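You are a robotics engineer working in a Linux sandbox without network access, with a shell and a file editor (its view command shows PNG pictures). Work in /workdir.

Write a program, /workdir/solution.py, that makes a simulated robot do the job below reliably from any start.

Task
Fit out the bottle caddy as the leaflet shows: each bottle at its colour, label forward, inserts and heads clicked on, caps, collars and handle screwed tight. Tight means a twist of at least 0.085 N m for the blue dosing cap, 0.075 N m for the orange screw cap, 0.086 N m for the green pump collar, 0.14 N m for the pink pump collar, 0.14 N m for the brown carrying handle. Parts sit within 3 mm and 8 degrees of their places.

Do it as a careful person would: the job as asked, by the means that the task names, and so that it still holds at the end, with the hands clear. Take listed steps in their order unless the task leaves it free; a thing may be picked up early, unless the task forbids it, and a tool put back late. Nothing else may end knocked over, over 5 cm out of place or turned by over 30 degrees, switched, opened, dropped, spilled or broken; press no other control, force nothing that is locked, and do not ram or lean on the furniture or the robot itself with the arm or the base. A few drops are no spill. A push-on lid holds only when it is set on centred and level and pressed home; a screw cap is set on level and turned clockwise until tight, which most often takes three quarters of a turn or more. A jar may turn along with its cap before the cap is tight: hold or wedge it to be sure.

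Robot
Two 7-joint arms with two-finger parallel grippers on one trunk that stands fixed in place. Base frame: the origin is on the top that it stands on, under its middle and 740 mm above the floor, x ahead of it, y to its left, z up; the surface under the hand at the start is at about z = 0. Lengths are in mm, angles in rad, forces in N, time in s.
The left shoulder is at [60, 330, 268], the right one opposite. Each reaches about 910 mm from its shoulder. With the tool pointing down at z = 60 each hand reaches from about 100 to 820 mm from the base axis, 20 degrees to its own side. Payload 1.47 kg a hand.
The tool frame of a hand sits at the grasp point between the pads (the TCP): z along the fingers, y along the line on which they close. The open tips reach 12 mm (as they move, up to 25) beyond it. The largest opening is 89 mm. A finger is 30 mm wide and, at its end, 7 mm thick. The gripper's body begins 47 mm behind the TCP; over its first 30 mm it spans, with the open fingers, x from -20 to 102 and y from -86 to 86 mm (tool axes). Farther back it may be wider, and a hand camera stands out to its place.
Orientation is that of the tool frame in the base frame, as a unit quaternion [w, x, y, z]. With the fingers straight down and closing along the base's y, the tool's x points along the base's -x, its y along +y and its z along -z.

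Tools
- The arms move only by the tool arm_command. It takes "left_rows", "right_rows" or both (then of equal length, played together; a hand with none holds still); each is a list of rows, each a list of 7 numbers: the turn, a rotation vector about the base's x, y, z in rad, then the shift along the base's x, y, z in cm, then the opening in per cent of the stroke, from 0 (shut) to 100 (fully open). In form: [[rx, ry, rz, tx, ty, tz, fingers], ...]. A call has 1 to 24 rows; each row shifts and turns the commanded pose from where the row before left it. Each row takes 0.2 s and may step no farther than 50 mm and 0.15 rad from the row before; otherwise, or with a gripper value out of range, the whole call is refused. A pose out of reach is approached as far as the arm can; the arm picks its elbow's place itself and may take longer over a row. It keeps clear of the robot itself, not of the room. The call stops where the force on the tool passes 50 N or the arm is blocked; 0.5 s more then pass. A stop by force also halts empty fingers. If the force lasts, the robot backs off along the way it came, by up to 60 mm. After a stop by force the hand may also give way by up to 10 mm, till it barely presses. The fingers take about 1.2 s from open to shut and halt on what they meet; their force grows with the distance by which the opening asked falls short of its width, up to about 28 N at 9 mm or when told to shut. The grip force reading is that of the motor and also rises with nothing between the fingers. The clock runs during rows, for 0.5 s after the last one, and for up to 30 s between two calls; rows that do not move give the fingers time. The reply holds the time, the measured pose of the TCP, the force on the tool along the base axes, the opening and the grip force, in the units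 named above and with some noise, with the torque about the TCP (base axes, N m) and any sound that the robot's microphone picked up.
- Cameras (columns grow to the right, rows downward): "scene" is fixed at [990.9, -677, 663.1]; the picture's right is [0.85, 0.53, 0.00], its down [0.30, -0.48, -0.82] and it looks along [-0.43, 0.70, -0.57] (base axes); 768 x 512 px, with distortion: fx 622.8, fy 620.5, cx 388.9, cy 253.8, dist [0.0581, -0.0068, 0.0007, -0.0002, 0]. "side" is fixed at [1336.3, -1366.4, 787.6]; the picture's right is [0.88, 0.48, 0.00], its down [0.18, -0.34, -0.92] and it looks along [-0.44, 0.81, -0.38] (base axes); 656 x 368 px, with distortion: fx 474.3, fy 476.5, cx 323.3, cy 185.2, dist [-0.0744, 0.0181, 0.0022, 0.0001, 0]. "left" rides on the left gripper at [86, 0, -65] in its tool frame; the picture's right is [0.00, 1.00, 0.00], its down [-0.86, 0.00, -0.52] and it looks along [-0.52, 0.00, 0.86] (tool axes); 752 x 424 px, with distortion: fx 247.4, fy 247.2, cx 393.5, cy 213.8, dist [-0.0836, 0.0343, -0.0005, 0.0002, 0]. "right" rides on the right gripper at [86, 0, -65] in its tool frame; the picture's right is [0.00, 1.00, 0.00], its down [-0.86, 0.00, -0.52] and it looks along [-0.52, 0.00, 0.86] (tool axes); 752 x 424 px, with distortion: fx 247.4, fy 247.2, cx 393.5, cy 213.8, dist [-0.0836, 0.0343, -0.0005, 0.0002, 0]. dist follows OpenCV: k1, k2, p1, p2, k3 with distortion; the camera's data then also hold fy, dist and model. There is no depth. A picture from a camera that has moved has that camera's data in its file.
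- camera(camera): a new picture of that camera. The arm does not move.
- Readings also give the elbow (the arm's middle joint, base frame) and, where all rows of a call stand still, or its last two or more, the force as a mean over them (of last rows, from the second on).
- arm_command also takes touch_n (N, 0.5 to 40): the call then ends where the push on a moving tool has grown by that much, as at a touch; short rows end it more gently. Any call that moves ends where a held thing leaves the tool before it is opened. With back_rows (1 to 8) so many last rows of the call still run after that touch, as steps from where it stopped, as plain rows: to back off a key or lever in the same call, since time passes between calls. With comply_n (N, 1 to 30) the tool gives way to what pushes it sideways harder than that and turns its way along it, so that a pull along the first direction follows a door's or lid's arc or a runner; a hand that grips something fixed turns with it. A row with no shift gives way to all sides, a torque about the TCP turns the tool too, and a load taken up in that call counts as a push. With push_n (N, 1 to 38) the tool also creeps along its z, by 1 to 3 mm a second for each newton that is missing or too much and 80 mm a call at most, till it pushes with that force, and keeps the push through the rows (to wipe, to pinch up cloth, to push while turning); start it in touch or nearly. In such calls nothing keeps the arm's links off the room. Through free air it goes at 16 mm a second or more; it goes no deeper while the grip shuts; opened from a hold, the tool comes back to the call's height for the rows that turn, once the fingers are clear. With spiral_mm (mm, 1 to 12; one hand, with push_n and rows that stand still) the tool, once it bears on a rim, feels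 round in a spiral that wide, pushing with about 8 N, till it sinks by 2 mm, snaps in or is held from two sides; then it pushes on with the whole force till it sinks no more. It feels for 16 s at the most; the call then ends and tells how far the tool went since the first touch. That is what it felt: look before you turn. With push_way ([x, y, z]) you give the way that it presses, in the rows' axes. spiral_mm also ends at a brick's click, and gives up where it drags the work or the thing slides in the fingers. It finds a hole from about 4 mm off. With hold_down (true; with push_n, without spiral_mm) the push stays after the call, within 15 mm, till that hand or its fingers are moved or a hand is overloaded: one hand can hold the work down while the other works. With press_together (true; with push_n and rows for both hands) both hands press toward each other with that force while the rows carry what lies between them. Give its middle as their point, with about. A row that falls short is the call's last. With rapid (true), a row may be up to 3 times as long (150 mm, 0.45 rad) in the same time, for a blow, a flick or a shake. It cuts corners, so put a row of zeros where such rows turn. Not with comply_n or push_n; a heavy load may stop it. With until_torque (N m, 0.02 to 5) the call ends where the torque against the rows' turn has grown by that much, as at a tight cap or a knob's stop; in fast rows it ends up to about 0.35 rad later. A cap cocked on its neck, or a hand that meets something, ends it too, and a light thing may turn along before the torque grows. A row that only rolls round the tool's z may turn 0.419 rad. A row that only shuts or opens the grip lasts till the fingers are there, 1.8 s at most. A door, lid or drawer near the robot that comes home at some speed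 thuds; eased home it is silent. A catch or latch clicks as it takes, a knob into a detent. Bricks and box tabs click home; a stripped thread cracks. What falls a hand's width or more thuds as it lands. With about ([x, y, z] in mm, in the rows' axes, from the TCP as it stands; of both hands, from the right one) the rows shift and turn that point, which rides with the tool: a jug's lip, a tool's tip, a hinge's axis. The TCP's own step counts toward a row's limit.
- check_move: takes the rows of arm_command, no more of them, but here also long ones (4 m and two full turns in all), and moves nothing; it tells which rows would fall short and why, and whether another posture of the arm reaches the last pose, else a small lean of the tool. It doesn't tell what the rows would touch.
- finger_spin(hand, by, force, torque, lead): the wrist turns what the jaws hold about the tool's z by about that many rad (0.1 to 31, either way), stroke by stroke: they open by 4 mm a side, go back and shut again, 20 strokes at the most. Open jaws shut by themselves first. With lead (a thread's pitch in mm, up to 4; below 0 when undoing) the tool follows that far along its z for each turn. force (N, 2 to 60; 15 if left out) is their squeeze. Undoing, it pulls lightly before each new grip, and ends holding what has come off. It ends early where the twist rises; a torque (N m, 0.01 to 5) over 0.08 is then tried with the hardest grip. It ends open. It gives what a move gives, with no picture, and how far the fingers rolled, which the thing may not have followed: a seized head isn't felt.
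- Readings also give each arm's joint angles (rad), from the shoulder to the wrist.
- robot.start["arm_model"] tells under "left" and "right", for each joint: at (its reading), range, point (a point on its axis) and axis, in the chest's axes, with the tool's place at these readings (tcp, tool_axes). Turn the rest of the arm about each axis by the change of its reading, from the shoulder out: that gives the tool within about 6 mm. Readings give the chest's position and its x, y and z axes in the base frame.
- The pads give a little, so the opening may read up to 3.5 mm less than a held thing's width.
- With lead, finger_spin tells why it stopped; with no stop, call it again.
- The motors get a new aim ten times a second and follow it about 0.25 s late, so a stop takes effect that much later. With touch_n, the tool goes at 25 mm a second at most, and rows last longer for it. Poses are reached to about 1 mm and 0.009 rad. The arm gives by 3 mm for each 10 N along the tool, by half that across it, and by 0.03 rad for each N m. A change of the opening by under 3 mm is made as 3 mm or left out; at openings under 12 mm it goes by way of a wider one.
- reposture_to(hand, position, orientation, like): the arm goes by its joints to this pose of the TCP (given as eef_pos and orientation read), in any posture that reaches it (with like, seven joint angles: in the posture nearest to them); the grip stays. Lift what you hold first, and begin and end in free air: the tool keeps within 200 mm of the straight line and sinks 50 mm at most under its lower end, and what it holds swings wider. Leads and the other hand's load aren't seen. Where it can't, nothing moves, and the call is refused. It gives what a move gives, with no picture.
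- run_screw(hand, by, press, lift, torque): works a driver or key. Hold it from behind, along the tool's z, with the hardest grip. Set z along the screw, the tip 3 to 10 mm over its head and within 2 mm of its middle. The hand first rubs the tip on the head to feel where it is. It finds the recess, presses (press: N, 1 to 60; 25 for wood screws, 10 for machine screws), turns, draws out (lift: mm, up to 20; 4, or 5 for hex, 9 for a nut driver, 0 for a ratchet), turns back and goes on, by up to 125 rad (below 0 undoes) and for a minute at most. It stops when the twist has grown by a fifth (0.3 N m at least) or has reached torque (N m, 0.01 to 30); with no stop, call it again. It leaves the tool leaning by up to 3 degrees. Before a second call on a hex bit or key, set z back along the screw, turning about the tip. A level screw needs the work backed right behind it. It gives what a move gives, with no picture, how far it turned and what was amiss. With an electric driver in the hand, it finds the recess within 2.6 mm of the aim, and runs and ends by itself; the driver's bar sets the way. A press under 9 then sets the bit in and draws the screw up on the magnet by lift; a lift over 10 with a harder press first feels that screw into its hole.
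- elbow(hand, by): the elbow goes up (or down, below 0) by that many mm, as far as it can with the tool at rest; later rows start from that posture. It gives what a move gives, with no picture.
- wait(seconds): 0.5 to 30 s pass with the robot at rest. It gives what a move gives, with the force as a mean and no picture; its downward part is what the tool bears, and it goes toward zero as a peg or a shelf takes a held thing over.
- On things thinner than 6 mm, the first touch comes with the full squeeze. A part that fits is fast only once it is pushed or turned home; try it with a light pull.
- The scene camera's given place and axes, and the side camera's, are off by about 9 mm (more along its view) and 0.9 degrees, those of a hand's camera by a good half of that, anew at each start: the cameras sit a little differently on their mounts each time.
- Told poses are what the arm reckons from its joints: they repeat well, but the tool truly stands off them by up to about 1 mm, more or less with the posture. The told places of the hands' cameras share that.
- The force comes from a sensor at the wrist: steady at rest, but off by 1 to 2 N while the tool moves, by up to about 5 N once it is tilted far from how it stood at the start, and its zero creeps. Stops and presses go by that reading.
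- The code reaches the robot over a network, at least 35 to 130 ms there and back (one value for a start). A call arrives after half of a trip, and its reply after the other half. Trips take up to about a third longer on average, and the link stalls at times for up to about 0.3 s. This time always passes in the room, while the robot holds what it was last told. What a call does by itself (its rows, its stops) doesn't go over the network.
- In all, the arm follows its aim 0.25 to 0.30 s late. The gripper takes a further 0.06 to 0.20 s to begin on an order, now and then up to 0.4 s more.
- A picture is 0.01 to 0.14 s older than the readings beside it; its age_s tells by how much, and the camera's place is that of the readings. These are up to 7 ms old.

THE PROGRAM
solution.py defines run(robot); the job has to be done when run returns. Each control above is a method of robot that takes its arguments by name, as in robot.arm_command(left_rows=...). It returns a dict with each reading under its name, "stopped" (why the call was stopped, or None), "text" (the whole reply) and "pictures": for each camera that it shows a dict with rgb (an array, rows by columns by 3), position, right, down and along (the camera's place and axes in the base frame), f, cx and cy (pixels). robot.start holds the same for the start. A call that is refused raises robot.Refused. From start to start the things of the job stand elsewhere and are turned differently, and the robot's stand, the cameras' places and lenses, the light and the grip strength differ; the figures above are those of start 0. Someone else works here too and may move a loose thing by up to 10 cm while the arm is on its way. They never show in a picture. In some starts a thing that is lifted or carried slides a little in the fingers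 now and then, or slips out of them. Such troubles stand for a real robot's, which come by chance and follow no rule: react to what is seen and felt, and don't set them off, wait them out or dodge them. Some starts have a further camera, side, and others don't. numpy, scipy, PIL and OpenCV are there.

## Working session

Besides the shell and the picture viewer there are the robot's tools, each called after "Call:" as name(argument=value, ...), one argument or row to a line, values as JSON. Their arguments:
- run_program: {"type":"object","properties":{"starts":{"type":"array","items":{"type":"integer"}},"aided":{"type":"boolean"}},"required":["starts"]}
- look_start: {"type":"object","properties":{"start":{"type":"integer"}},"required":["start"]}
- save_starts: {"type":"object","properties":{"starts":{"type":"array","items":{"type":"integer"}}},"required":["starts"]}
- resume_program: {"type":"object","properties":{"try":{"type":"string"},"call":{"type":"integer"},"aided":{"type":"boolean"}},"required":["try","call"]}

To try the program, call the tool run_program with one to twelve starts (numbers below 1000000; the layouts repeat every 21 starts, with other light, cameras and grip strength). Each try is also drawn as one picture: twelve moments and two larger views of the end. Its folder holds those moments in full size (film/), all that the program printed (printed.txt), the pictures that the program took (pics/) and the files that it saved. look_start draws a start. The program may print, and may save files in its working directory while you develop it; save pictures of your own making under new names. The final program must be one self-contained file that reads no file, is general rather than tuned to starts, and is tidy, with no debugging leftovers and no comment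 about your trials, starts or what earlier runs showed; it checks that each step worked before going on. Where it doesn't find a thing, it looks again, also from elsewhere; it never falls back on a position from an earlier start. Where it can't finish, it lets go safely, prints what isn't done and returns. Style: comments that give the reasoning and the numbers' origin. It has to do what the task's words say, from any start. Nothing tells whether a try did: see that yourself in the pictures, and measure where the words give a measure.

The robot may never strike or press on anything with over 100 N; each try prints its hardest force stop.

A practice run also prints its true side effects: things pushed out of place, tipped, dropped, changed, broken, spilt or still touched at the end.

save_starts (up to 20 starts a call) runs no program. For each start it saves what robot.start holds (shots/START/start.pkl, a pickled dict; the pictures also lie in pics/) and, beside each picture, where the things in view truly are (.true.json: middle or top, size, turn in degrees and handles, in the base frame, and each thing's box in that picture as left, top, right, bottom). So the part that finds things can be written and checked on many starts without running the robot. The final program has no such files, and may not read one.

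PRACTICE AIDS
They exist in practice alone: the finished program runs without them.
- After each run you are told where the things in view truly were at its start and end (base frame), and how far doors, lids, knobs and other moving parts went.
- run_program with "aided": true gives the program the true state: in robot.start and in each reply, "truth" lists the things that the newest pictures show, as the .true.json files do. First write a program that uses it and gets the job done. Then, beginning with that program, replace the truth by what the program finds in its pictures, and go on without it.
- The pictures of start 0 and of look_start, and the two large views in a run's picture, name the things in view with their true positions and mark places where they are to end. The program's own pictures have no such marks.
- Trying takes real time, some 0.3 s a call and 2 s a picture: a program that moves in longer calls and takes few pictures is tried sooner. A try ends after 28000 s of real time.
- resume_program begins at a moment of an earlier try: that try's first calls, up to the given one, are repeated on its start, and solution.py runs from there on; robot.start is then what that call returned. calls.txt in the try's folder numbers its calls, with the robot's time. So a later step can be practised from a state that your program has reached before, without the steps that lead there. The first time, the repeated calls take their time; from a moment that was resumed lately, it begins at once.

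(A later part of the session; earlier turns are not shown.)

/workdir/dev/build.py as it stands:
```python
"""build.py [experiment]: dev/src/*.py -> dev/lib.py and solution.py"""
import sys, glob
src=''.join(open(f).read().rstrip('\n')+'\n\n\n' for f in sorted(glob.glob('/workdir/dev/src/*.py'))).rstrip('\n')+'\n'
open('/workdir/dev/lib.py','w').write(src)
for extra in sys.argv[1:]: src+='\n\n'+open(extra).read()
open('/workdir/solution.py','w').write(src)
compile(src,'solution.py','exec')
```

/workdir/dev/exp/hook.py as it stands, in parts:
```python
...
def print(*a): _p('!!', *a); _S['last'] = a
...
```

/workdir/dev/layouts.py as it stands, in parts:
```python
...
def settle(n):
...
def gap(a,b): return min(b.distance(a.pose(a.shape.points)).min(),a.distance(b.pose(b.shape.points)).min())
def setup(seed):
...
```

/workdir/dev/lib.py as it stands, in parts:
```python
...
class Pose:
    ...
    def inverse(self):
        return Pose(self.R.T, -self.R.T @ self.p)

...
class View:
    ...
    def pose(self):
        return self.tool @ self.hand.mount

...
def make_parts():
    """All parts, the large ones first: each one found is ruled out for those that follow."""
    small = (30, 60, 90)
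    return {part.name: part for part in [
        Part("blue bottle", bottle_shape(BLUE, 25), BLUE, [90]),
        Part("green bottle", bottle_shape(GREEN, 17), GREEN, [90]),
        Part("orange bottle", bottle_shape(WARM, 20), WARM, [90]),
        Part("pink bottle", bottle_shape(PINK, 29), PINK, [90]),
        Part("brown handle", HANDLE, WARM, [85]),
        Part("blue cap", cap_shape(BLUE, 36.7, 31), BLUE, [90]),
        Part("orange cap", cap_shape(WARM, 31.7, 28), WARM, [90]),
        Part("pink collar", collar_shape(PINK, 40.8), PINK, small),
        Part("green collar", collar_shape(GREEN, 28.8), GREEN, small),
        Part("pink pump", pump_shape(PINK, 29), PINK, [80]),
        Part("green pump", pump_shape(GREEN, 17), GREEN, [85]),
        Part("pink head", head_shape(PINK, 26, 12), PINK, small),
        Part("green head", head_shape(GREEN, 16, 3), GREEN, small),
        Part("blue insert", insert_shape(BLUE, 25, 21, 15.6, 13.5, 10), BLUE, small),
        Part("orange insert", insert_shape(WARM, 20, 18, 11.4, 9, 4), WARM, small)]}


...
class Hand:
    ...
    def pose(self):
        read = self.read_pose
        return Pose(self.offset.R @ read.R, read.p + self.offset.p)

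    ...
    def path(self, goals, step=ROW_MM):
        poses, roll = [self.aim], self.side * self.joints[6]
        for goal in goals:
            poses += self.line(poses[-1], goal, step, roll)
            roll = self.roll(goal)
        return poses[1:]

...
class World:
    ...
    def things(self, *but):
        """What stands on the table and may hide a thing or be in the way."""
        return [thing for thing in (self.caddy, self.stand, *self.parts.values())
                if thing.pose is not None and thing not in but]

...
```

```bash
cd /workdir/dev; cat src/50_skills.py
```

```text
# ---------------------------------------------------------------------------------------------
# Handling
# ---------------------------------------------------------------------------------------------

# Where a part is tried when it catches on its seat's rim: a lattice of 0.9 mm, the nearest first.
# The cameras judge the way along the tool's x less well, so the search spreads faster that way.
PECKS = sorted((0.9 * np.array([i + j / 2, j * 0.866, 0]) for i in range(-6, 7) for j in range(-6, 7)),
               key=lambda offset: math.hypot(offset[0], 1.4 * offset[1]))[:40]
HARDEST_PUSH = 40.0      # push fits take up to 35 N, and the arm stops at 50


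def camera_side(tool):
    return unit(flat(tool.R[:, 0]))


def look_from(hand, terrain, poses):
    """Pictures from the poses, or from as near to them as the hand can get."""
    views = []
    for pose in poses:
        if pose := hand.vantage(pose, terrain):
            hand.travel(pose, terrain)
            views.append(hand.look())
    return views


def look_over_tool(hand, terrain, tool):
    """A picture from as close above a pose of the tool as is clear, on the way down to it."""
    hand.travel(tool, terrain, tool)
    return hand.look()


def camera_above(tool):
    """The pose drawn back so that its camera looks straight down on the place; an error in height
    then does not move what it sees."""
    return tool.shifted(-70 * camera_side(tool))


def look_round(hand, terrain, centre, offset):
    """Pictures from four sides, starting with the side that the wrist is nearer to."""
    sides = heading(centre - hand.shoulder) + np.array([2.4, 0.8, -0.8, -2.4]) * math.copysign(1, hand.roll(hand.aim))
    return look_from(hand, terrain, [Pose(pointing_down(side), centre + offset * toward(side)) for side in sides])


def follow_load(hand, world, view, gain=0.15):
    """Notes whether the load has slid out along the fingers, or else shifted or turned between the
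    pads. A single view is unsure of distances, so only a change that gains so much agreement counts."""
    load, part, others = view.load, hand.load, world.things()
    load.shape, slides = hand.load_seen, []
    for slide in range(13):
        load.pose = view.tool @ hand.hold.shifted(slide * Z)
        slides.append((agreement(load, [view], others), load.pose))
    before, load.pose = max(slides[:1] + [pair for pair in slides if pair[0] > slides[0][0] + gain],
                            key=lambda pair: pair[0])
    hand.hold = view.tool.inverse() @ load.pose
    after = fit(load, [view], others, [1.5, 0.5, 3, 0.03, 0.1, 0.1 if part.has_front else 0.002],
                axes=pointing_down(heading(view.tool.R[:, 0])),
                pivot=Z * np.clip(hand.hold.inverse()(Z * 15)[2], 0, part.shape.height))
    if after > before + gain:
        hand.hold = view.tool.inverse() @ load.pose
    load.pose = view.tool @ hand.hold


def as_seen(thing, view, others):
    """The thing's shape with just the edges that the view shows, and just where it shows them."""
    edges = Edges(view, thing, others, 1.5)
    shown = (edges.clarity > 0.4) & (np.abs(edges.offset) < 1.5)
    return thing.shape.with_edges(np.column_stack([edges.local[:, :14], edges.offset])[shown])


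def pick(world, part, plan):
    """Looks at the part closely, grips it and notes how it sits in the fingers."""
    hand, grip, terrain = plan.hand, plan.grip, world.terrain()
    hand.asked, hand.span = min(STROKE, plan.opening), grip.span
    tool = part.pose @ grip.tool
    part.tried.append(tool)
    upright = Pose(pointing_down(heading(tool.R[:, 0])), part.middle)
    wide = look_from(hand, terrain, [upright.at_height(CRUISE)])
    for other in world.loose():
        if other not in world.confirmed and other.seems_gone(wide, world.things(other)):
            raise other.lose()
    views = [*look_from(hand, terrain, [camera_above(upright)]), look_over_tool(hand, terrain, tool @ BACK_OFF)]
    world.refit(part, views)
    hand.move(Pose((part.pose @ grip.tool).R, [*(part.pose @ grip.tool @ BACK_OFF).p[:2], hand.aim.p[2]]))
    hand.approach(part.pose @ grip.tool @ BACK_OFF)
    hand.approach(part.pose @ grip.tool)
    views.append(hand.look())
    if part.colour_share(views[-1:], world.things(part)) < 0.4:     # less than elsewhere: the hand shades it
        raise part.lose()
    world.refit(part, views)
    if norm((part.pose @ grip.tool).p - hand.pose.p) > 1.5:
        hand.approach(part.pose @ grip.tool)
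    hand.grip(0)
    give = 16 if part.kind == "pump" else 7      # the pads give by 3.5 mm, and a pump by 13 mm
    if not max(EMPTY, grip.least_width - give) < hand.opening < grip.width + 3:
        raise Trouble(f"the fingers closed to {hand.opening:.0f} mm on the {part.name}")
    # The pads centre the part between them; what is off along them, and about them, stays.
    error = hand.pose.inverse() @ part.pose @ grip.tool
    hand.hold = Pose(turn(rotvec(error.R) * Y), error.p * [1, 0, 1]) @ grip.tool.inverse()
    hand.load, hand.load_seen, hand.load_width, part.pose = part, part.shape, hand.opening, None
    follow_load(hand, world, view := hand.look(), 0.2)
    hand.load_seen = as_seen(view.load, view, world.things())


def unload(hand):
    """From now on the part counts as standing where the hand has brought it."""
    part = hand.load
    part.pose = hand.pose @ hand.hold
    part.last_place, hand.load, hand.hold = part.middle, None, None


def let_go(hand):
    """Takes the push off what is held, opens, and backs away along the tool's axis."""
    hand.play([hand.pose])
    hand.grip(max(hand.opening, hand.span) + 10)
    hand.move(hand.aim @ BACK_OFF, step=10)


def set_down(hand, world, end):
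    """Lowers the load until it, or the fingers, touch the board, and lets go."""
    part, terrain, planned = hand.load, world.terrain(), end @ hand.hold
    hand.travel(end, terrain, end)
    follow_load(hand, world, hand.look())
    end = planned @ hand.hold.inverse()
    end = end.shifted(-Z * min(0.0, terrain.floor_gap(end(hand.cloud()))))
    hand.move(end.at_height(max(end.p[2] + 10, hand.aim.p[2])))
    hand.approach(end.shifted(7 * Z))
    hand.feel(end.shifted(-3 * Z), 2, 0.7)
    unload(hand)
    let_go(hand)
    if part.pose.tilt < 0.75:
        part.pose = Pose(swing(part.pose.axis, Z) @ part.pose.R, [*part.pose.p[:2], BOARD_TOP])


def thread_in(hand, tool):
    """Feels a pump's dip tube down through the neck until the tool is at the pose. The camera can
    hardly tell if it leans its way, and 3 degrees put its end 5 mm off."""
    for aside in (0, -3, 3, -6, 6, -9, 9):
        goal = tool.shifted(aside * camera_side(tool))
        hand.move(goal.at_height(hand.aim.p[2]))
        if not hand.feel(goal, 2, 1.5):
            return
        hand.move(hand.aim.shifted(6 * Z))
    raise Trouble("the dip tube does not enter the neck")


def place(hand, world):
    """Brings the load onto its seat. Parts have under a millimetre of play and catch on flat rims,
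    so it is lowered lightly, and where it catches it is lifted and tried a little to one side."""
    part, sizes, terrain = hand.load, hand.load.sizes, world.terrain()
    end = best_end(hand, world.terrain(*world.stack(part)), on_seat(part, world.seat(part), hand.hold),
                   hand.span + 10, part.lift - 30)
    if end is None:
        raise Trouble(f"the {part.name} cannot be brought to its seat as it is held")
    spin = heading((world.seat(part).inverse() @ end @ hand.hold).R[:, 0])

    def tool(height):
        return world.seat(part).spun(spin).shifted(Z * (height - sizes.home)) @ hand.hold.inverse()

    def look_again(view):
        follow_load(hand, world, view)
        world.refit_seat(part, [*views, view])

    def height():
        return (hand.pose @ hand.hold).p[2] - BOARD_TOP

    def fingers_on_neck():
        """A pitched grip on a pump is planned so that the pump has entered by then."""
        return (part.kind == "pump"
                and hand.pose(gripper_points(round(hand.opening)))[:, 2].min() < BOARD_TOP + NECK_TOP + 1)

    views = look_from(hand, terrain, [camera_above(end)] if angle_between(end.axis, -Z) < 0.3 else [])
    look_again(last := look_over_tool(hand, terrain, end))
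    views.append(last)
    hand.move(tool(max(height(), sizes.rim + 8)))
    if part.kind == "pump":
        thread_in(hand, tool(sizes.rim + 8))
    hand.approach(tool(sizes.rim + 8))
    for count, peck in enumerate(PECKS):
        if count % 8 == 0:
            hand.move(tool(sizes.rim + 6))
            look_again(hand.look())
        offset = pointing_down(heading(end.R[:, 0])) @ peck
        hand.line_up(tool(sizes.rim + 2.5).shifted(offset), hand.hold(part.entry))
        bottom = tool(sizes.home - 3).shifted(offset)
        hand.feel(bottom, 2, 0.7)
        if part.kind == "head":
            # Its socket is tight from the mouth on, so only a push tells. The pads slide at 24 N.
            first = height()
            part.clicked = press(hand, 18)
            if part.clicked or height() < first - 2:
                return
        elif fingers_on_neck():
            return
        elif height() < sizes.entered:
            if height() > sizes.home + 2 and part.kind in ("bottle", "pump"):
                hand.feel(bottom, 3, 0.7)       # it may only have rubbed on the way
            return
        hand.move(hand.aim.shifted(3 * Z))
    raise Trouble(f"the {part.name} does not enter its seat")


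def straighten(hand):
    """Sets a part upright that has been gripped anew on its seat, about the point where it meets it."""
    pose = hand.pose @ hand.hold
    lean = rotvec(swing(pose.axis, Z))
    hand.play([hand.aim.turned(share * lean, pose(hand.load.entry)) for share in np.linspace(0, 1, 13)[1:]])


def press(hand, most):
    """Pushes down, step by step, until a snap is heard or the push has reached the most; tells
    whether it snapped. Under a push the arm gives outward half as far as upward, which would cock
    the part, so the aim is drawn back by as much as the tool has moved or pushes sideways."""
    start, zero = hand.pose.p, hand.force
    outward = unit(flat(start - hand.shoulder))

    def snaps(poses):
        hand.play(poses)
        return "snap" in hand.link.readings["text"]

    snapped = False
    for _ in range(30):
        push = hand.force - zero
        if snapped or push[2] > most or start[2] - hand.pose.p[2] > 12:
            break
        drift = flat(hand.pose.p - start) - flat(push) / 3      # sideways the arm resists with 3 N a millimetre
        snapped = snaps([hand.aim.shifted(-1.5 * Z - 0.5 * outward - 0.6 * drift)])
    # A part that has jammed comes free when the push wanders a little.
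    snapped = snapped or snaps([hand.aim.shifted(radius * toward(k)) for k, radius in enumerate([1] + [2] * 12 + [0])])
    return snaps(hand.path([hand.pose], 3)) or snapped


def press_on_top(hand, world, part):
    """Presses a part home with the shut tips."""
    top = Pose(hand.aim.R, part.pose(Z * (part.shape.height + tip_reach(0))))
    hand.grip(0)
    hand.travel(top, world.terrain())
    hand.approach(top.shifted(4 * Z))
    hand.feel(top.shifted(-5 * Z), 2, 0.7)
    part.clicked = press(hand, HARDEST_PUSH)
    hand.move(hand.aim @ BACK_OFF, step=10)
    hand.grip(40)


def screw(hand, world, part):
    """Turns the part clockwise, stroke by stroke, until the twist stops the arm at 1.7 times what
    is asked for. Should the fingers slip before that, 1.3 times will do."""
    terrain = world.terrain(part, *world.stack(part))
    lead, most_turn = (1.25, 90) if part.kind == "handle" else (3.0, 30)     # threads' pitch, and twice their length
    goal, least = 1.7 * TIGHT[part.name], 1.3 * TIGHT[part.name]
    axis, zero, turned, snug = part.pose.p, hand.twist, 0.0, False
    while turned < most_turn:
        if hand.opening < hand.span - 5:
            raise Trouble(f"the fingers have lost the {part.name}")
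        # The twist builds up over the last half radian and the arm stops late, so that is done slowly.
        step = 0.025 if snug else ROW_RAD
        if poses := hand.rolling(axis, -step, lead, terrain):
            stopped = hand.play(poses, until_torque=max(0.03, goal - (hand.twist - zero)) if snug else 0.06)
            if snug and (stopped or (len(poses) == 24 and hand.twist - zero > least)):
                return
            turned += 0.5 if stopped else step * len(poses)
            snug = stopped or hand.twist - zero > 0.05
            continue
        level = hand.pose.p[2]
        hand.play([hand.aim.at_height(level)])
        hand.grip(hand.opening + 9)
        hand.move(Pose(pointing_down(heading(hand.aim.R[:, 0])), [*axis[:2], level]))
        while poses := hand.rolling(axis, ROW_RAD, 0, terrain):
            hand.play(poses)
        zero, turned = hand.twist, turned + 0.5
        hand.grip(0)
        hand.play([hand.aim.shifted(-Z)])      # 2 N keep it on its thread
    raise Trouble(f"the {part.name} does not come tight")


def square_bottle(hand, world, part):
    """Tightening wrings the bottle by up to 9 degrees in its pocket: turns it back by its cap.
    That takes 0.01 N m; at 0.04 the bottle has met its pocket, and more would undo the cap."""
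    bottle, back = world.stack(part)[0], 0.12
    for _ in range(3):
        met = hand.play([hand.aim.turned(Z * angle, part.pose.p) for angle in np.linspace(0, back, 9)[1:]],
                        until_torque=0.04)
        bottle.pose = bottle.pose.spun(-world.misfit(bottle)[3])
        world.refit_bottle(bottle, [hand.look()])
        back = -world.misfit(bottle)[3]
        if abs(back) < 0.04 or met:
            break


def look_over(hand, world, part):
    """Looks at a part on its seat from the tags' side, where labels and nozzles are, and returns
    how far it is from home."""
    terrain, seat = world.terrain(), world.seat(part)
    side = heading(seat.p - hand.shoulder)
    side += np.clip(wrap(heading(seat.R[:, 0]) - side), -2.4, 2.4)
    above = Pose(pointing_down(side), part.pose(Z * part.shape.height))
    views = look_from(hand, terrain, [above.shifted(60 * toward(side)), above, camera_above(above)])
    world.refit_seat(part, views)
    world.refit(part, views, standing=part.kind == "bottle")
    if part.find_front(views, world.things(part), trust=1.0):
        world.refit(part, views, standing=part.kind == "bottle")
    return world.misfit(part)


def fasten(hand, world):
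    """Brings the part that the hand holds on its seat home, lets go and checks it."""
    part = hand.load
    unload(hand)
    if part.has_front:
        hand.move(hand.aim.turned(-Z * world.misfit(part)[3], part.pose.p))
    if part.kind == "insert":
        part.clicked = press(hand, HARDEST_PUSH)
    elif part.name in TIGHT:
        screw(hand, world, part)
        part.pose = part.pose.at_height(world.seat(part).p[2])
        if part.kind != "handle":
            square_bottle(hand, world, part)
    let_go(hand)
    part.pose = world.seat(part).shifted(Z * 4 * (part.kind == "head" and not part.clicked))
    aside, above, lean, turned = look_over(hand, world, part)
    if part.kind == "head" and not part.clicked and world.has_entered(part) and lean < 0.17 and abs(turned) < 0.07:
        press_on_top(hand, world, part)
        part.pose = world.seat(part)
        aside, above, lean, turned = look_over(hand, world, part)
    if part.kind in ("insert", "head") and not part.clicked and above > 0.5:      # the microphone may miss it
        raise Trouble(f"the {part.name} did not click")
    # The task allows 3 mm and 8 degrees.
    if aside > 3 or above > 2.5 or lean > 0.12 or abs(turned) > 0.07 + 0.04 * (part.kind == "bottle"):
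        raise Trouble(f"the {part.name} is not home")
    world.fitted.append(part)
```

```bash
cd /workdir/dev; cat layouts.py; cat mock.py; cat src/30_arm.py
```

```text
"""new layouts, recombined from the known ones, through the mock.  layouts.py first last | layouts.py seed -v"""
import mock, io
from mock import *
L=[k for k in range(21) if k!=18]
def settle(n):
    w=World(); P=pickle.load(open(f'/workdir/dev/cache/w{n}.pkl','rb'))[0]; T=truth(n)
    for th in (w.board,w.caddy,w.stand,w.leaflet,*w.parts.values()): th.pose=P[th.name]
    for nm,p in w.parts.items():
        tr=T[NAMES[nm]]
        if 10<tr['tilt']<45:
            a=np.radians(tr['tilt']); p.pose=p.pose.turned(rotvec(swing(p.pose.axis,np.cos(a)*Z+np.sin(a)*unit(flat(p.pose.axis)))),p.middle)
        if p.kind not in('pump','handle'): p.refit([],[])
        pts=p.pose(p.shape.corners); g=(pts[:,2]-8*w.board.covers(pts,0)).min()
        if g<4: p.pose=p.pose.shifted(-Z*g)
    return w
SRC=[settle(n) for n in L]
def gap(a,b): return min(b.distance(a.pose(a.shape.points)).min(),a.distance(b.pose(b.shape.points)).min())
def setup(seed):
    rng=np.random.default_rng(seed); n=int(rng.choice(L))
    def edit(w):
        def borrowed(name):
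            s=SRC[rng.integers(len(SRC))]; t=s.caddy if name=='caddy' else s.parts[name]
            return w.board.pose@s.board.pose.inverse()@t.pose
        while True:
            w.caddy.pose=borrowed('caddy')
            if rng.random()<0.4: w.caddy.pose=w.caddy.pose.turned(Z*rng.normal(0,0.12)).shifted(flat(rng.normal(0,10,3)))
            if gap(w.caddy,w.stand)>12 and gap(w.caddy,w.leaflet)>15 and w.board.covers(w.caddy.pose(CADDY.corners),8).all(): break
        placed=[w.caddy,w.stand,w.leaflet]
        for p in w.parts.values():
            if p.name=='green pump': continue
            for k in range(500):
                p.pose=borrowed(p.name); on=w.board.covers(p.pose(p.shape.corners),0)
                if p.kind=='handle' and p.pose.tilt<0.2: pass
                elif on.all() or not on.any(): p.pose=p.pose.turned(Z*rng.uniform(-PI,PI),p.middle).shifted(flat(rng.normal(0,15,3)))
                else: p.pose=p.pose.shifted(flat(rng.normal(0,10,3)))
                now=w.board.covers(p.pose(p.shape.corners),0)
                if abs(now.mean()-on.mean())<0.1 and min(gap(p,o) for o in placed)>rng.choice([2,10,15,20]): break
            p.last_place=p.middle; placed.append(p)
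    return n,edit
if __name__=='__main__':
    a=[int(x) for x in sys.argv[1:] if x!='-v']
    for seed in range(*a) if len(a)>1 else a:
        n,edit=setup(seed); out=io.StringIO()
        with contextlib.redirect_stdout(out): run_one(n,edit)
        out=out.getvalue(); print('BAD' if 'FAIL' in out else 'ok ' if out.count('\n')==1 else 'meh',seed,'|',out.replace('\n',' | ').replace('np.float64','')[:900],flush=True)
"""kinematic mock: checks planning and motion logic without perception"""
from off import *
import resource, traceback
class Refused(Exception): pass
class Robot:
    Refused=Refused
    def __init__(s,n):
        s.start=pickle.load(open(f'/workdir/shots/{n}/start.pkl','rb')); s.r={k:v for k,v in s.start.items() if k not in('pictures','arm_model')}
        s.K={h:Kinematics(s.start,h) for h in('left','right')}; s.P={}; s.J={}; s.t=0; s.width=0; s.turned=0; s.n=dict(repost=0,pics=0,calls=0); s.low={}; s.j1=9; s.j7=0
        for h in s.K:
            w,x,y,z=s.r[h+'_orientation']; s.P[h]=Pose(Rotation.from_quat([x,y,z,w]).as_matrix(),s.r[h+'_eef_pos']); s.J[h]=np.array(s.r[h+'_joint angles'])
            s.start['pictures'][h]=s.pic(h)
    def pic(s,h):
        c=s.P[h]@NOMINAL_MOUNT; p=dict(s.start['pictures'][h]); p.update(position=c.p,right=c.R[:,0],down=c.R[:,1],along=c.R[:,2]); return p
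    def reply(s,h,stopped=None,text=''):
        x,y,z,w=Rotation.from_matrix(s.P[h].R).as_quat(); s.n['calls']+=1
        s.r.update({h+'_orientation':[w,x,y,z],h+'_eef_pos':s.P[h].p,h+'_joint angles':s.J[h],'stopped':stopped,'text':text,'time':s.t}); return dict(s.r)
    def camera(s,camera): s.n['pics']+=1; r=s.reply(camera); r['pictures']={camera:s.pic(camera)}; return r
    def ik(s,h,P,J):
        J=s.K[h].solve(P,J,-9)
        assert J is not None,('unreachable',P.p); return J
    def reposture_to(s,hand,position,orientation,like):
        w,x,y,z=orientation; s.P[hand]=Pose(Rotation.from_quat([x,y,z,w]).as_matrix(),position); s.J[hand]=s.ik(hand,s.P[hand],np.array(like)-[.1,0,-.1,0,0,0,0]); s.n['repost']+=1; s.t+=2; return s.reply(hand)
    def arm_command(s,left_rows=None,right_rows=None,touch_n=None,until_torque=None,push_n=None,comply_n=None):
        h='left' if left_rows else 'right'; hand=[x for x in job.hands if x.name==h][0]; W=job.world; s.t+=0.6
        assert 0<len(left_rows or right_rows)<=24
        for row in left_rows or right_rows:
            assert norm(row[:3])<=0.15 and norm(row[3:6])<=5 and 0<=row[6]<=100,row
            s.P[h]=s.P[h].turned(row[:3]).shifted(np.array(row[3:6])*10); s.J[h]=s.ik(h,s.P[h],s.J[h]); s.t+=max(0.2,norm(row[3:6])*0.4*bool(touch_n))
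            s.r[h+'_opening']=max(row[6]*STROKE/100,s.width if row[6]==0 else 0); P=s.P[h]
            if W.leaflet.pose is not None:
                s.j1=min(s.j1,s.J[h][0]); s.j7=max(s.j7,abs(s.J[h][6]))
                if norm(row[:6])>1e-6:
                    pts=P(gripper_points(round(s.r[h+'_opening']))); 
                    for th in [*W.things(),W.leaflet]:
                        if norm(th.middle-P.p)<th.shape.radius+200 and th is not s.cur and not (s.cur and th in W.stack(s.cur)):
                            d=th.distance(pts).min()
                            if d<3: s.low[(s.cur and s.cur.name,th.name)]=min(d,s.low.get((s.cur and s.cur.name,th.name),9))
            if until_torque:
                s.turned-=row[2]; tw=max(0,s.turned-(50 if s.cur.kind=='handle' else 12))*0.3; old=s.r[h+'_torque'][2]
                if tw-old>until_torque: s.r[h+'_torque']=[0,0,tw]; return s.reply(h,'as was asked')
            if touch_n and touch_n<5:
                L=hand.load
                if L is None or hand.hold is None: return s.reply(h,'as was asked')
                pose=P@hand.hold
                if norm(flat(pose.p-W.seat(L).p))<6 and pose.p[2]<W.seat(L).p[2]+{'insert':1.5,'cap':4,'collar':6,'head':1.5,'handle':9}.get(L.kind,0): s.turned=0; return s.reply(h,'as was asked')
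                if P(hand.cloud())[:,2].min()<8: return s.reply(h,'as was asked')
        s.r[h+'_torque']=[0,0,max(0,s.turned-(50 if s.cur.kind=='handle' else 12))*0.3 if until_torque else 0]
        return s.reply(h,text='snap' if push_n else '')
    cur=None
lib.fit=lambda *a,**k:0.6
lib.agreement=lambda *a:0.6
lib.Part.find_front=lambda *a,**k:False
lib.press=lambda *a:True
lib.as_seen=lambda t,*a:t.shape
lib.Part.colour_share=lambda *a:1
lib.Evidence=lambda *a:None
lib.World.search=lambda *a:None
lib.World.review=lambda *a:None
opick=lib.pick
def pick2(world,part,plan):
    rb.width=plan.grip.width; rb.cur=part; tool=part.pose@plan.grip.tool
    if V or part.pose.tilt>0.14: notes.append('%s t%.0f %s tool%.0f>%.0f w%.0f room%.0f'%(part.name,np.degrees(part.pose.tilt),plan.hand.name[0],np.degrees(angle_between(tool.axis,-Z)),np.degrees(angle_between(plan.end.axis,-Z)),plan.grip.width,room(world.terrain(part),tool,plan.opening)))
    opick(world,part,plan)
lib.pick=pick2
def run_one(n,edit=None):
    global job,rb,notes
    notes=[]; rb=Robot(n); job=lib.Job(rb); t=time.time()
    def read(self,views):
        P=pickle.load(open(f'/workdir/dev/cache/w{n}.pkl','rb'))[0]
        for th in (self.board,self.caddy,self.stand,self.leaflet,*self.parts.values()): th.pose=P[th.name]
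        T=truth(n)
        for nm,p in self.parts.items():
            tr=T[NAMES[nm]]
            if p.pose is None: print('missing',nm); self.fitted.append(p); p.pose=Pose(p=[400,-800,0]); continue
            if 10<tr['tilt']<45:
                a=np.radians(tr['tilt']); p.pose=p.pose.turned(rotvec(swing(p.pose.axis,np.cos(a)*Z+np.sin(a)*unit(flat(p.pose.axis)))),p.middle)
        for p in self.parts.values():
            if p.pose is not None and p.kind not in('pump','handle'): p.refit([],[])
            if p.pose is not None:
                pts=p.pose(p.shape.corners); g=(pts[:,2]-8*self.board.covers(pts,0)).min()
                if g<4: p.pose=p.pose.shifted(-Z*g)
        if edit: edit(self)
    lib.World.read_survey=read
    lib.ATTEMPTS=int(__import__("os").environ.get("A",2))
    try: job.work()
    except Exception as e: print('FAIL',repr(e)); V and traceback.print_exc()
    print(n,'t%.0f cpu%.0f'%(rb.t,time.time()-t),*rb.n.values(),'j1 %.2f j7 %.2f'%(rb.j1,rb.j7),{k:round(v,1) for k,v in rb.low.items()} or '','; '.join(notes),flush=True)
V='-v' in sys.argv
if __name__=='__main__':
    for n in map(int,[a for a in sys.argv[1:] if a!='-v']): run_one(n)
# ---------------------------------------------------------------------------------------------
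# Arms
# ---------------------------------------------------------------------------------------------

STROKE = 88.7            # the opening that reads at 100 per cent
EMPTY = 1.2              # less reads only with nothing in the fingers; the thinnest thing, a dip tube, reads 3
ROW_MM, ROW_RAD = 45.0, 0.14    # just under what a row may step
# Lowest and highest joint angles used. Joint 1: below 0.2 the shoulder's housing swings forward
# to where the leaflet stands. Joint 4: short of a stretched arm. Joint 6: short of the straight
# wrist, where it would flip. Joint 7 ends at 3.05, and there the arm would swing its elbow instead.
SAFE_JOINTS = np.array([[0.2, -1.3, -2.9, 0.4, -2.4, 0.0, -2.9],
                        [2.8, 1.2, 2.9, 3.1, 2.4, 2.8, 2.9]])
# The table stands in a corner: the arm would meet the back wall with its elbow at x = -120, the
# left wall (y = 630) with it at y = 510, and the shelf on the right 60 mm farther out than that.
ELBOW_LOW, ELBOW_HIGH, WALL = np.array([-95, -530]), np.array([1000, 470]), 600.0
PARKING = np.array([410, 450, 280])     # where the left hand waits, beyond the board's end; the right one opposite
SPARE = 0.15             # what plans keep off those bounds, which leaves room for corrections
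LEAST_ROOM = 4.0         # the least clearance between the gripper and other things
CRUISE = 205.0           # a height of the TCP at which the tips pass over the standing handle
# The camera's told place and axes (right, down, along) in the tool frame.
NOMINAL_MOUNT = Pose(np.column_stack([Y, unit([-0.856, 0, -0.517]), unit([-0.517, 0, 0.856])]),
                     [86.3, 0, -65.0])
BALL = Rotation.random(400, random_state=0).apply(Z)      # points all over a ball of radius 1


def tip_reach(opening):
    """How far the tips stand beyond the TCP: they swing on 55 mm links, from 12 to 25 mm."""
    return math.sqrt(55.0 ** 2 - (opening / 2 - 8.9) ** 2) - 30.0


class Link:
    """Passes calls to the robot and keeps the newest readings."""

    def __init__(self, robot):
        self.robot = robot
        self.readings = dict(robot.start)

    def call(self, name, **arguments):
        try:
            reply = getattr(self.robot, name)(**arguments)
        except self.robot.Refused as refusal:
            raise Refusal(f"{name} was refused: {refusal}") from refusal
        self.readings.update(reply)
        return reply


class Kinematics:
    """One arm's joints as told in arm_model, to judge reach and to place the wrist."""

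    def __init__(self, start, name):
        model = start["arm_model"][name]
        chest = Pose(np.array(start["chest axes"]).T, start["chest position"])
        self.at = np.array(model["at"])
        self.points = chest(model["point"])
        self.axes = np.array(model["axis"]) @ chest.R.T
        self.axes /= np.linalg.norm(self.axes, axis=1, keepdims=True)
        self.tool = chest @ Pose(turn(rotvec(np.array(model["tool_axes"]).T)), model["tcp"])

    def forward(self, joints):
        """The tool's pose, and each joint's point and axis."""
        turns = turn(self.axes * (joints - self.at)[:, None])
        chain, points, axes = Pose(), [], []
        for point, axis, R in zip(self.points, self.axes, turns):
            points.append(chain.R @ point + chain.p)
            axes.append(chain.R @ axis)
            chain = chain @ Pose(R, point - R @ point)
        return chain @ self.tool, np.array(points), np.array(axes)

    def margin(self, joints, elbow=None):
        """How far the arm is from its nearest bound; 100 mm of the elbow count as a radian."""
        elbow = (self.forward(joints)[1][3] if elbow is None else elbow)[:2]
        return np.r_[joints - SAFE_JOINTS[0], SAFE_JOINTS[1] - joints,
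                     (elbow - ELBOW_LOW) / 100, (ELBOW_HIGH - elbow) / 100].min()

    def solve(self, goal, joints, spare=0.0, free=np.ones(7)):
        """The joints that reach the goal with the least travel, which is how the arm itself
        chooses. None unless they stay within their safe ranges with that much to spare."""
        joints = np.array(joints, float)
        for _ in range(20):
            tool, points, axes = self.forward(joints)
            error = np.r_[(goal.p - tool.p) / 300, rotvec(goal.R @ tool.R.T)]
            if norm(error) < 4e-3:
                return joints if self.margin(joints, points[3]) > spare else None
            jacobian = np.vstack([np.cross(axes, tool.p - points).T / 300, axes.T]) * free
            step = jacobian.T @ np.linalg.solve(jacobian @ jacobian.T + 1e-4 * np.eye(6), error)
            joints += step * min(1.0, 0.4 / max(np.abs(step).max(), 1e-9))
        return None

    def trace(self, poses, joints, spare=0.0):
        """The joints along a path, as far as it can be followed safely and without a joint whirling."""
        track, spare = [joints], min(spare, self.margin(joints) - 0.02)
        for pose in poses:
            joints = self.solve(pose, track[-1], spare)
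            if joints is None or np.abs(joints - track[-1]).max() > 0.45:
                break
            track.append(joints)
        return track[1:]


class Hand:
    """One arm with its gripper and camera."""

    def __init__(self, link, name):
        self.link, self.name = link, name
        self.side = 1 if name == "left" else -1
        self.arm = Kinematics(link.robot.start, name)
        self.shoulder = self.arm.points[0]
        self.mount = NOMINAL_MOUNT     # until it is calibrated
        self.balance = np.ones(3)      # the camera's white balance
        self.offset = Pose()           # pose by the camera's data less pose as read
        self.asked = STROKE            # opening last asked for
        self.load, self.hold = None, None    # the part in the fingers, and its pose in the tool frame if known
        self.load_seen = None          # its shape as the camera saw it right after gripping
        self.load_width = 0.0          # the opening that read then
        self.span = 0.0                # what the fingers must open to, to pass the part
        self.parking, self.parked = Pose(pointing_down(0), PARKING * [1, self.side, 1]), False
        self.note_offset(link.robot.start["pictures"][name])
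        self.aim = self.pose           # the commanded pose, which rows go on from
< truncated lines 255-289 >
... """Readings and camera data differ by a steady half millimetre; the camera's frame is used."""
        axes = np.column_stack([picture["right"], picture["down"], picture["along"]])
        tool = Pose(turn(rotvec(axes)), picture["position"]) @ NOMINAL_MOUNT.inverse()
        read = self.read_pose
        self.offset = Pose(tool.R @ read.R.T, tool.p - read.p)
        return tool

    def look(self):
        self.rest(1)     # a picture may be 0.14 s old, and the arm comes to rest late
        picture = self.link.call("camera", camera=self.name)["pictures"][self.name]
        return View(picture, self, self.note_offset(picture))

    # Paths

    def roll(self, pose):
        """The camera's side, measured from straight away from the shoulder: about joint 7's angle."""
        upright = swing(pose.axis, -Z) @ pose.R
        return wrap(heading(upright[:, 0]) - heading(pose.p - self.shoulder))

    def line(self, start, goal, step=ROW_MM, start_roll=None):
        """Poses from start to goal, rolling the way that stays within the wrist's range."""
        first = self.roll(start)
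        if start_roll is not None:
            first = start_roll + wrap(first - start_roll)
        last = self.roll(goal)
        if abs(wrap(last - first)) < 0.3:
            last = first + wrap(last - first)
        leans = [rotvec(swing(-Z, pose.axis)) for pose in (start, goal)]
        count = max(1, math.ceil(norm(goal.p - start.p) / step),
                    math.ceil(angle_between(start.R[:, 0], goal.R[:, 0]) / ROW_RAD))
        while True:
            poses = []
            for share in np.arange(1, count + 1) / count:
                p = start.p + share * (goal.p - start.p)
                side = first + share * (last - first) + heading(p - self.shoulder)
                poses.append(Pose(turn(leans[0] + share * (leans[1] - leans[0])) @ pointing_down(side), p))
            worst = max(norm(rotvec(b.R @ a.R.T)) for a, b in zip([start] + poses, poses))
            if worst <= ROW_RAD + 1e-6:
                return poses
            count = max(count + 1, math.ceil(count * worst / ROW_RAD))

    def path(self, goals, step=ROW_MM):
        poses, roll = [self.aim], self.side * self.joints[6]
        for goal in goals:
            poses += self.line(poses[-1], goal, step, roll)
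            roll = self.roll(goal)
        return poses[1:]

    def postures(self, pose, spare=SPARE, rise=0.0):
        """Elbow-up joint angles for a pose from which the tool can go up by that much, for a few
        turns of the shoulder, the least twisted first."""
        inward = -self.side * heading(pose.p - self.shoulder)
        upward = [pose.shifted(Z * z) for z in np.linspace(0, rise, 2 + int(rise / 40))[1:]]
        for first in max(inward, 0.6) + np.array([0, 0.3, -0.2, 0.6, 0.9]):
            seed = [first, 0.1, inward - first, 1.8, 0.0, 1.1, self.side * self.roll(pose)]
            joints = self.arm.solve(pose, seed, spare, free=np.arange(7) > 0)
            if joints is not None and len(self.arm.trace(upward, joints, spare)) == len(upward):
                yield joints

    def spares_other_arm(self, pose):
        """Whether fingers and wrist (250 mm up the tool) keep off the other shoulder and the waiting hand."""
        return all(norm(flat(point - other * [1, -1, 1])) > gap for point in (pose.p, pose(-250 * Z))
                   for other, gap in ((self.shoulder, 140), (self.parking.p, 170)))

    def reaches(self, pose, terrain, rise=0.0):
        """Whether the arm can be at the pose, with the forearm (55 mm in radius) clear, and go up
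        from there by that much. Failing takes long, so it is remembered for all poses close by."""
        key = (self.name, *np.rint(pose.p / 20), *np.rint(pose.R.ravel() * 10), round(rise / 40))
        if key not in terrain.unreachable and norm(pose.p - self.shoulder) < 910 and self.spares_other_arm(pose):
            for joints in self.postures(pose, SPARE, rise):
                points = self.arm.forward(joints)[1]
                forearm = np.linspace(points[3], points[5], 8)[:, None] + 55 * np.array([X, -X, Y, -Y, -Z])
                if terrain.rise(forearm.reshape(-1, 3), 10) < 0:
                    return True
        terrain.unreachable.add(key)
        return False

    def cleared(self, pose, terrain):
        """The pose drawn off the wall, and raised until hand and load are 20 mm clear of everything."""
        pose = pose.shifted(Y * min(0.0, WALL - pose(self.cloud())[:, 1].max()))
        return pose.shifted(Z * max(0.0, terrain.rise(pose(self.cloud()), 20)))

    def vantage(self, pose, terrain):
        """The pose, raised clear of the things and, if need be, drawn toward the middle of the
        arm's range (450 mm from the shoulder); or None."""
        radial = flat(pose.p - self.shoulder)
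        for shift in range(0, 200, 30):
            drawn = self.cleared(pose.shifted(unit(radial) * math.copysign(shift, 450 - norm(radial))), terrain)
            if self.reaches(drawn, terrain, 100):
                return drawn
        return None

    def effort(self, pose):
        """Ranks poses: it is easiest with the wrist (250 mm up the tool) 430 mm from the shoulder,
        rolled to the middle of its range, and not straightened by fingers that point outward."""
        reach = flat(pose(-250 * Z) - self.shoulder)
        return (((norm(reach) - 430) / 110) ** 2 + (self.roll(pose) / 1.8) ** 2
                + 10 * max(0.0, unit(reach) @ pose.axis) ** 2)

    def cloud(self):
        """Points all over the gripper and its load, in the tool frame. A load that has slipped may
        stand out by its whole length in any direction."""
        points = gripper_points(round(max(self.asked, self.opening)))
        if self.load is None:
            return points
        if self.hold is None:
            return np.vstack([points, BALL * self.load.shape.height + Z * 15])
        return np.vstack([points, self.hold(self.load.shape.points)])

    def route(self, goal, terrain):
        """Poses from above the tool to above the goal: one arch, 20 mm clear of all that is known.
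        A load is kept that low so that it cannot fall far; an empty hand passes over everything."""
        poses = [self.aim, *self.path([goal], 30)]
        radial = [flat(pose.p - self.shoulder) for pose in poses]      # it swings round the shoulder
        poses = [self.cleared(pose.shifted(unit(way) * radius - way), terrain) for pose, way, radius in
                 zip(poses, radial, np.linspace(norm(radial[0]), norm(radial[-1]), len(poses)))]
        heights = np.array([pose.p[2] for pose in poses])
        if self.load is None and norm(flat(goal.p - self.aim.p)) > 150:
            heights[2:-2] = np.maximum(heights[2:-2], CRUISE)
        heights[1:-1] = ndimage.maximum_filter1d(heights, 3)[1:-1]     # the arm cuts corners by a row
        heights = np.minimum(np.maximum.accumulate(heights), np.maximum.accumulate(heights[::-1])[::-1])
        return [pose.at_height(height) for pose, height in zip(poses, heights)]

    # Motion

    def play(self, poses, **options):
        """Runs through the poses, one a row. Tells whether a touch or twist that was asked for in
        the options has ended the run; anything else that ends it is trouble."""
        self.parked = False
        for first in range(0, len(poses), 24):
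            # The robot rounds each row's shift to 0.1 mm, so the remainders are carried over.
            batch = [Pose(pose.R, self.aim.p + np.round(pose.p - self.aim.p, 1)) for pose in poses[first:first + 24]]
            rows = [[*rotvec(b.R @ a.R.T), *((b.p - a.p) / 10), min(100.0, self.asked / STROKE * 100)]
                    for a, b in zip([self.aim] + batch, batch)]
            reply = self.link.call("arm_command", **options,
                                   **{f"{self.name}_rows": [[float(v) for v in row] for row in rows]})
            problem = reply["stopped"] or ("out of reach" if "out of reach" in reply["text"] else None)
            self.aim = self.pose if problem else batch[-1]
            self.check_load(reply)
            if problem and not (options and "asked" in problem):
                raise Trouble(f"the {self.name} arm stopped: {problem}")
            if problem:
                return True
        return False

    def check_load(self, reply):
        """A load that lets the fingers close further has slipped: out of them, or to some other place in them."""
        if self.hold is not None and (self.opening < max(EMPTY, self.load_width - 5)
                                      or "left the tool" in str(reply["stopped"])):
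            self.hold = None
            raise Trouble(f"the {self.load.name} has slipped")

    def move(self, *goals, step=ROW_MM):
        """A move through free air."""
        self.play(self.path(goals, step))
        # The tool sticks within half a millimetre of its aim, either way, so averaging the
        # readings finds the aim again after a stop has left it uncertain.
        pose, goal = self.pose, self.aim
        short = norm(pose.p - goal.p) > 4 or norm(rotvec(pose.R @ goal.R.T)) > 0.04
        share = 1.0 if short else 0.25
        self.aim = goal.turned(share * rotvec(pose.R @ goal.R.T)).shifted(share * (pose.p - goal.p))
        if short:
            raise Trouble(f"the {self.name} arm fell short of its aim")

    def feel(self, goal, force, step):
        """Goes toward the goal until the push has grown by that force, and tells whether it has.
        The arm stops a row late, and each millimetre more presses with 2 N."""
        return self.play(self.path([goal], step), touch_n=force)

    def approach(self, goal):
        """A move among things, which ends if anything is met."""
        if self.feel(goal, 6, 15):
            raise Trouble(f"the {self.name} hand has met something on its way")

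    def rest(self, rows=3):
        self.play([self.aim] * rows)

    def grip(self, opening):
        self.asked = float(np.clip(opening, 0.0, STROKE))
        self.play([self.aim])

    def reposture(self, pose, joints):
        """Goes to the pose by the joints, in the posture nearest to these."""
        told = Pose(self.offset.R.T @ pose.R, pose.p - self.offset.p)
        x, y, z, w = Rotation.from_matrix(told.R).as_quat().tolist()
        reply = self.link.call("reposture_to", hand=self.name, position=told.p.tolist(),
                               orientation=[w, x, y, z], like=joints.tolist())
        self.aim = self.pose
        self.check_load(reply)
        if reply["stopped"]:
            raise Trouble(f"the {self.name} arm stopped: {reply['stopped']}")

    def can_follow(self, *goals, spare=-PI, twist=PI):
        """Whether rows can take the arm safely through the goals, and leave it with that much to
        spare and its upper arm twisted by no more than that."""
        poses = self.path(goals)
        track = self.arm.trace(poses, self.joints)
        return len(track) == len(poses) and self.arm.margin(track[-1]) > spare and abs(track[-1][2]) < twist

    def travel(self, goal, terrain, *onward):
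        """Up, over and down to the goal, or to as near above it as is clear. If it can, the arm arrives
        untwisted, within its bounds, and so that it can go on as told and then 100 mm up again."""
        route = self.route(goal, terrain)
        if route[0].p[2] > self.aim.p[2] + 1:
            self.move(route[0], step=20)
        for attempt in range(10):
            last = [*route, *onward][-1]
            rise = np.clip(CRUISE - last.p[2], 0, 100 * (attempt < 3))
            if self.can_follow(*route[1:], *onward, last.shifted(rise * Z),
                               spare=0 if attempt < 5 else -PI, twist=PI if attempt else 1.5):
                return self.move(*route[1:])
            with contextlib.suppress(Refusal):
                self.swing_to(route, onward, terrain, list(self.postures(last, 0.03, rise)), attempt)
            route = self.route(goal, terrain)
        raise Trouble(f"the {self.name} arm has no safe posture for a move")

    def swing_to(self, route, onward, terrain, postures, skip):
        """Left to itself the elbow drifts, and on this route a joint would leave its safe range. So
        the arm goes by its joints, from as far along as need be and high enough to be clear, to where
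        it will end in one of the postures. It does not land exactly: skip passes over those tried."""
        least = min(-0.05, self.arm.margin(self.joints) - 0.02)
        for lift in (20, 60, 100, 150):
            raised = [pose.shifted(lift * Z) for pose in route]
            way_in = self.path(raised)
            way_out = [pose for a, b in itertools.pairwise([*onward[::-1], route[-1], raised[-1]])
                       for pose in self.line(a, b)]
            ahead = self.arm.trace(way_in, self.joints, least)
            tracks = [self.arm.trace(way_out, joints) for joints in postures]
            tracks = sorted((track for track in tracks if len(track) == len(way_out)),
                            key=lambda track: -min(0.2, *map(self.arm.margin, track)))
            starts = range(math.ceil(lift / ROW_MM) - 1, len(ahead), 3) if tracks else ()
            for k in reversed(starts) if skip % 3 == 2 else starts:       # a long swing may be refused
                joints = tracks[skip % len(tracks)][-1]
                between = np.linspace(ahead[k], joints, 25)
                if all(self.arm.margin(state) > least and norm(self.cleared(tool, terrain).p - tool.p) < 5
                       for state in between for tool in self.arm.forward(state)[:1]):
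                    self.move(*way_in[:k + 1])
                    return self.reposture(raised[-1], joints)

    def line_up(self, goal, point):
        """Comes down to the goal until a point of the tool is within 0.3 mm of its place there,
        sideways. The joints stick, so a correction only takes as part of a longer move."""
        for _ in range(4):
            self.play(self.path([goal.shifted(3 * Z)], 10) + [goal.shifted(z * Z) for z in (3, 2, 1, 0)])
            error = flat(self.pose(point) - goal(point))
            if norm(error) < 0.3:
                break
            self.aim = self.aim.shifted(0.7 * error)

    def rolling(self, about, step, lead, terrain):
        """Up to a call's rows that turn the tool about an upright line and follow a thread's lead,
        as far as the wrist and the things around allow."""
        poses, joints = [], self.joints
        for angle in step * np.arange(1, 25):
            pose = self.aim.turned(Z * angle, about).shifted(Z * lead * angle / (2 * PI))
            joints = self.arm.solve(pose, joints)
            if (joints is None or self.side * joints[6] * np.sign(step) > SAFE_JOINTS[1, 6] - SPARE
                    or terrain.clearance(pose(self.cloud())) < LEAST_ROOM):
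                break
            poses.append(pose)
        return poses
```

```bash
cd /workdir/dev; cat > /tmp/l2.py <<'E'
import sys; sys.path.insert(0,'/workdir/dev')
import layouts
from layouts import *
for seed,name in ((15,'green head'),(24,'green head'),(54,'orange insert'),(99,'blue bottle'),(103,'pink head'),(106,'green head')):
    n,edit=setup(seed); w=settle(n); edit(w); p=w.parts[name]
    loc=w.board.pose.inverse()(p.middle)
    print(seed,name,'mid',p.middle,'board',loc,'tilt %.0f'%np.degrees(p.pose.tilt),'axis',p.pose.axis,'x',p.pose.R[:,0],{o.name:round(gap(p,o)) for o in [*w.things(p),w.leaflet] if gap(p,o)<45})
E
python /tmp/l2.py
```

```text
15 green head mid [581.48 334.29   7.96] board [ 91.29 402.77   7.96] tilt 92 axis [ 0.94  0.34 -0.03] x [ 0.33 -0.91 -0.24] {'pink pump': 37}
24 green head mid [599.21 340.79   7.97] board [108.39 410.27   7.97] tilt 90 axis [-0.98  0.21 -0.01] x [0.21 0.97 0.15] {'pink pump': 40}
54 orange insert mid [ 475.9  -153.38   17.08] board [-14.17 -84.4   17.08] tilt 0 axis [0. 0. 1.] x [ 0.99 -0.13  0.  ] {'caddy': 3}
99 blue bottle mid [ 247.84 -258.84   22.16] board [-241.7  -288.72   22.16] tilt 90 axis [ 0.74  0.67 -0.  ] x [ 0.67 -0.74  0.01] {'leaflet': 23}
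103 pink head mid [451.7  334.41  12.98] board [-37.96 403.47  12.98] tilt 90 axis [-0.93  0.37 -0.  ] x [0.37 0.93 0.05] {}
106 green head mid [571.5  325.6    7.96] board [ 88.99 393.16   7.96] tilt 92 axis [-0.87 -0.49 -0.03] x [-0.47  0.85 -0.24] {'pink pump': 36}
```

```bash
cd /workdir/dev; cat ed.py; cat fuzz.py; cat mockall.sh; cat src/00_geometry.py | sed -n 1,45p; cat /tmp/b0.txt /tmp/b1.txt
```

```text
import glob
def sub(f,a,b,n=1):
    f=glob.glob(f'/workdir/dev/src/{f}*.py')[0] if f.isdigit() else f
    s=open(f).read(); assert s.count(a)>=1,(f,a); open(f,'w').write(s.replace(a,b) if n==0 else s.replace(a,b,n))
def between(f,a,b,new):
    f=glob.glob(f'/workdir/dev/src/{f}*.py')[0] if f.isdigit() else f
    s=open(f).read(); i=s.index(a); j=s.index(b,i) if b else len(s); open(f,'w').write(s[:i]+new+s[j:])
"""a part is dropped somewhere along its way: can it be planned from there?  fuzz.py first last"""
import mock, io
from mock import *
def setup(seed):
    rng=np.random.default_rng(seed); n=int(rng.choice([k for k in range(21) if k!=18]))
    def edit(w):
        parts=sorted(w.parts.values(),key=lambda p:(STEPS.index(p.kind),rng.random())); k=int(rng.integers(len(parts))); p=parts[k]
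        for q in parts[:k]: q.pose=w.seat(q); w.fitted.append(q)
        tilt=rng.choice({'bottle':[90,90,90,0],'cap':[0,90,90,180],'collar':[0,180,180,90],'head':[0,90,90,180],'insert':[0,70,70,120],'pump':[83],'handle':[86]}[p.kind])
        a,b=p.middle,w.seat(p).p; others=[*w.things(p),w.leaflet]
        while True:
            at=a+rng.random()*(b-a)+rng.normal(0,55,3)
            R=turn(Z*rng.uniform(0,2*PI))@turn(Y*np.radians(tilt))@turn(Z*(rng.integers(4)*PI/2 if p.kind=='bottle' else rng.uniform(-2,2)+PI))
            pose=Pose(R,flat(at)-flat(R@p.shape.middle)); pts=pose(p.shape.points); on=w.board.covers(pts,0)
            if 0<on.mean()<1 or not 200<at[0]<700 or abs(at[1])>500: continue
            pose=pose.shifted(Z*(8*on.all()-pts[:,2].min())); pts=pose(np.vstack([p.shape.points,p.shape.lattice(4)]))
            if min(o.distance(pts).min() for o in others)>0.5 and w.leaflet.pose.inverse()(pts)[:,0].min()>2: break
        p.pose=pose; p.last_place=p.middle
        near=min(others,key=lambda o:o.distance(pts).min())
        info.update(part=p,text='%s t%d at %s %s, %.0f from %s, caddy %.0f'%(p.name,tilt,p.middle.round(),'board' if on.all() else 'table',near.distance(pts).min(),near.name,w.caddy.distance(pts).min()))
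    return n,edit
info={}
def work(self):
    self.unfold(); self.world.read_survey(None); self.do(info['part'])
lib.Job.work=work
if __name__=='__main__':
    a=[int(x) for x in sys.argv[1:] if x!='-v']
    for seed in range(*a) if len(a)==2 else a:
        n,edit=setup(seed); out=io.StringIO()
        with contextlib.redirect_stdout(out): run_one(n,edit)
        out=out.getvalue(); print('BAD' if 'FAIL' in out else 'ok ',seed,info['text'],'|',out.replace('\n',' | ').replace('np.float64','')[:400],flush=True)
cd /workdir/dev; python build.py
timeout 570 python mock.py 0 1 2 3 4 5 6 7 8 9 > /tmp/m1.txt 2>&1 &
timeout 570 python mock.py 10 11 12 13 14 15 16 17 19 20 > /tmp/m2.txt 2>&1; wait
cat /tmp/m1.txt /tmp/m2.txt | sed 's/ w[0-9]* room/ r/g; s/ tool/ /g; s/brown handle/H/g; s/pink pump/P/g; s/blue bottle/B/g; s/blue insert/I/g; s/np.float64//g' | cut -c1-330
"""Fit out the bottle caddy: bottles, inserts, caps, pumps, collars, heads, handle.

Lengths are in mm, angles in rad, forces in N. Everything is found with the two hand cameras by
fitting solid models of the parts to the pictures; each part is looked at again just before it is
gripped, in the fingers, and after it is fitted.
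"""
import collections
import contextlib
import copy
import functools
import itertools
import math

import cv2
import numpy as np
from scipy import ndimage
from scipy.spatial import ConvexHull
from scipy.spatial.transform import Rotation

# ---------------------------------------------------------------------------------------------
# Geometry
# ---------------------------------------------------------------------------------------------

PI = math.pi
X, Y, Z = np.eye(3)


class Trouble(Exception):
    """A step did not work out; the caller may look again and try anew."""


class Refusal(Trouble):
    """The robot has turned a call down, and nothing has moved."""


def turn(rotvec):
    return Rotation.from_rotvec(np.array(rotvec, float)).as_matrix()


def rotvec(matrix):
    return Rotation.from_matrix(matrix).as_rotvec()


def wrap(angle):
    return (angle + PI) % (2 * PI) - PI
```

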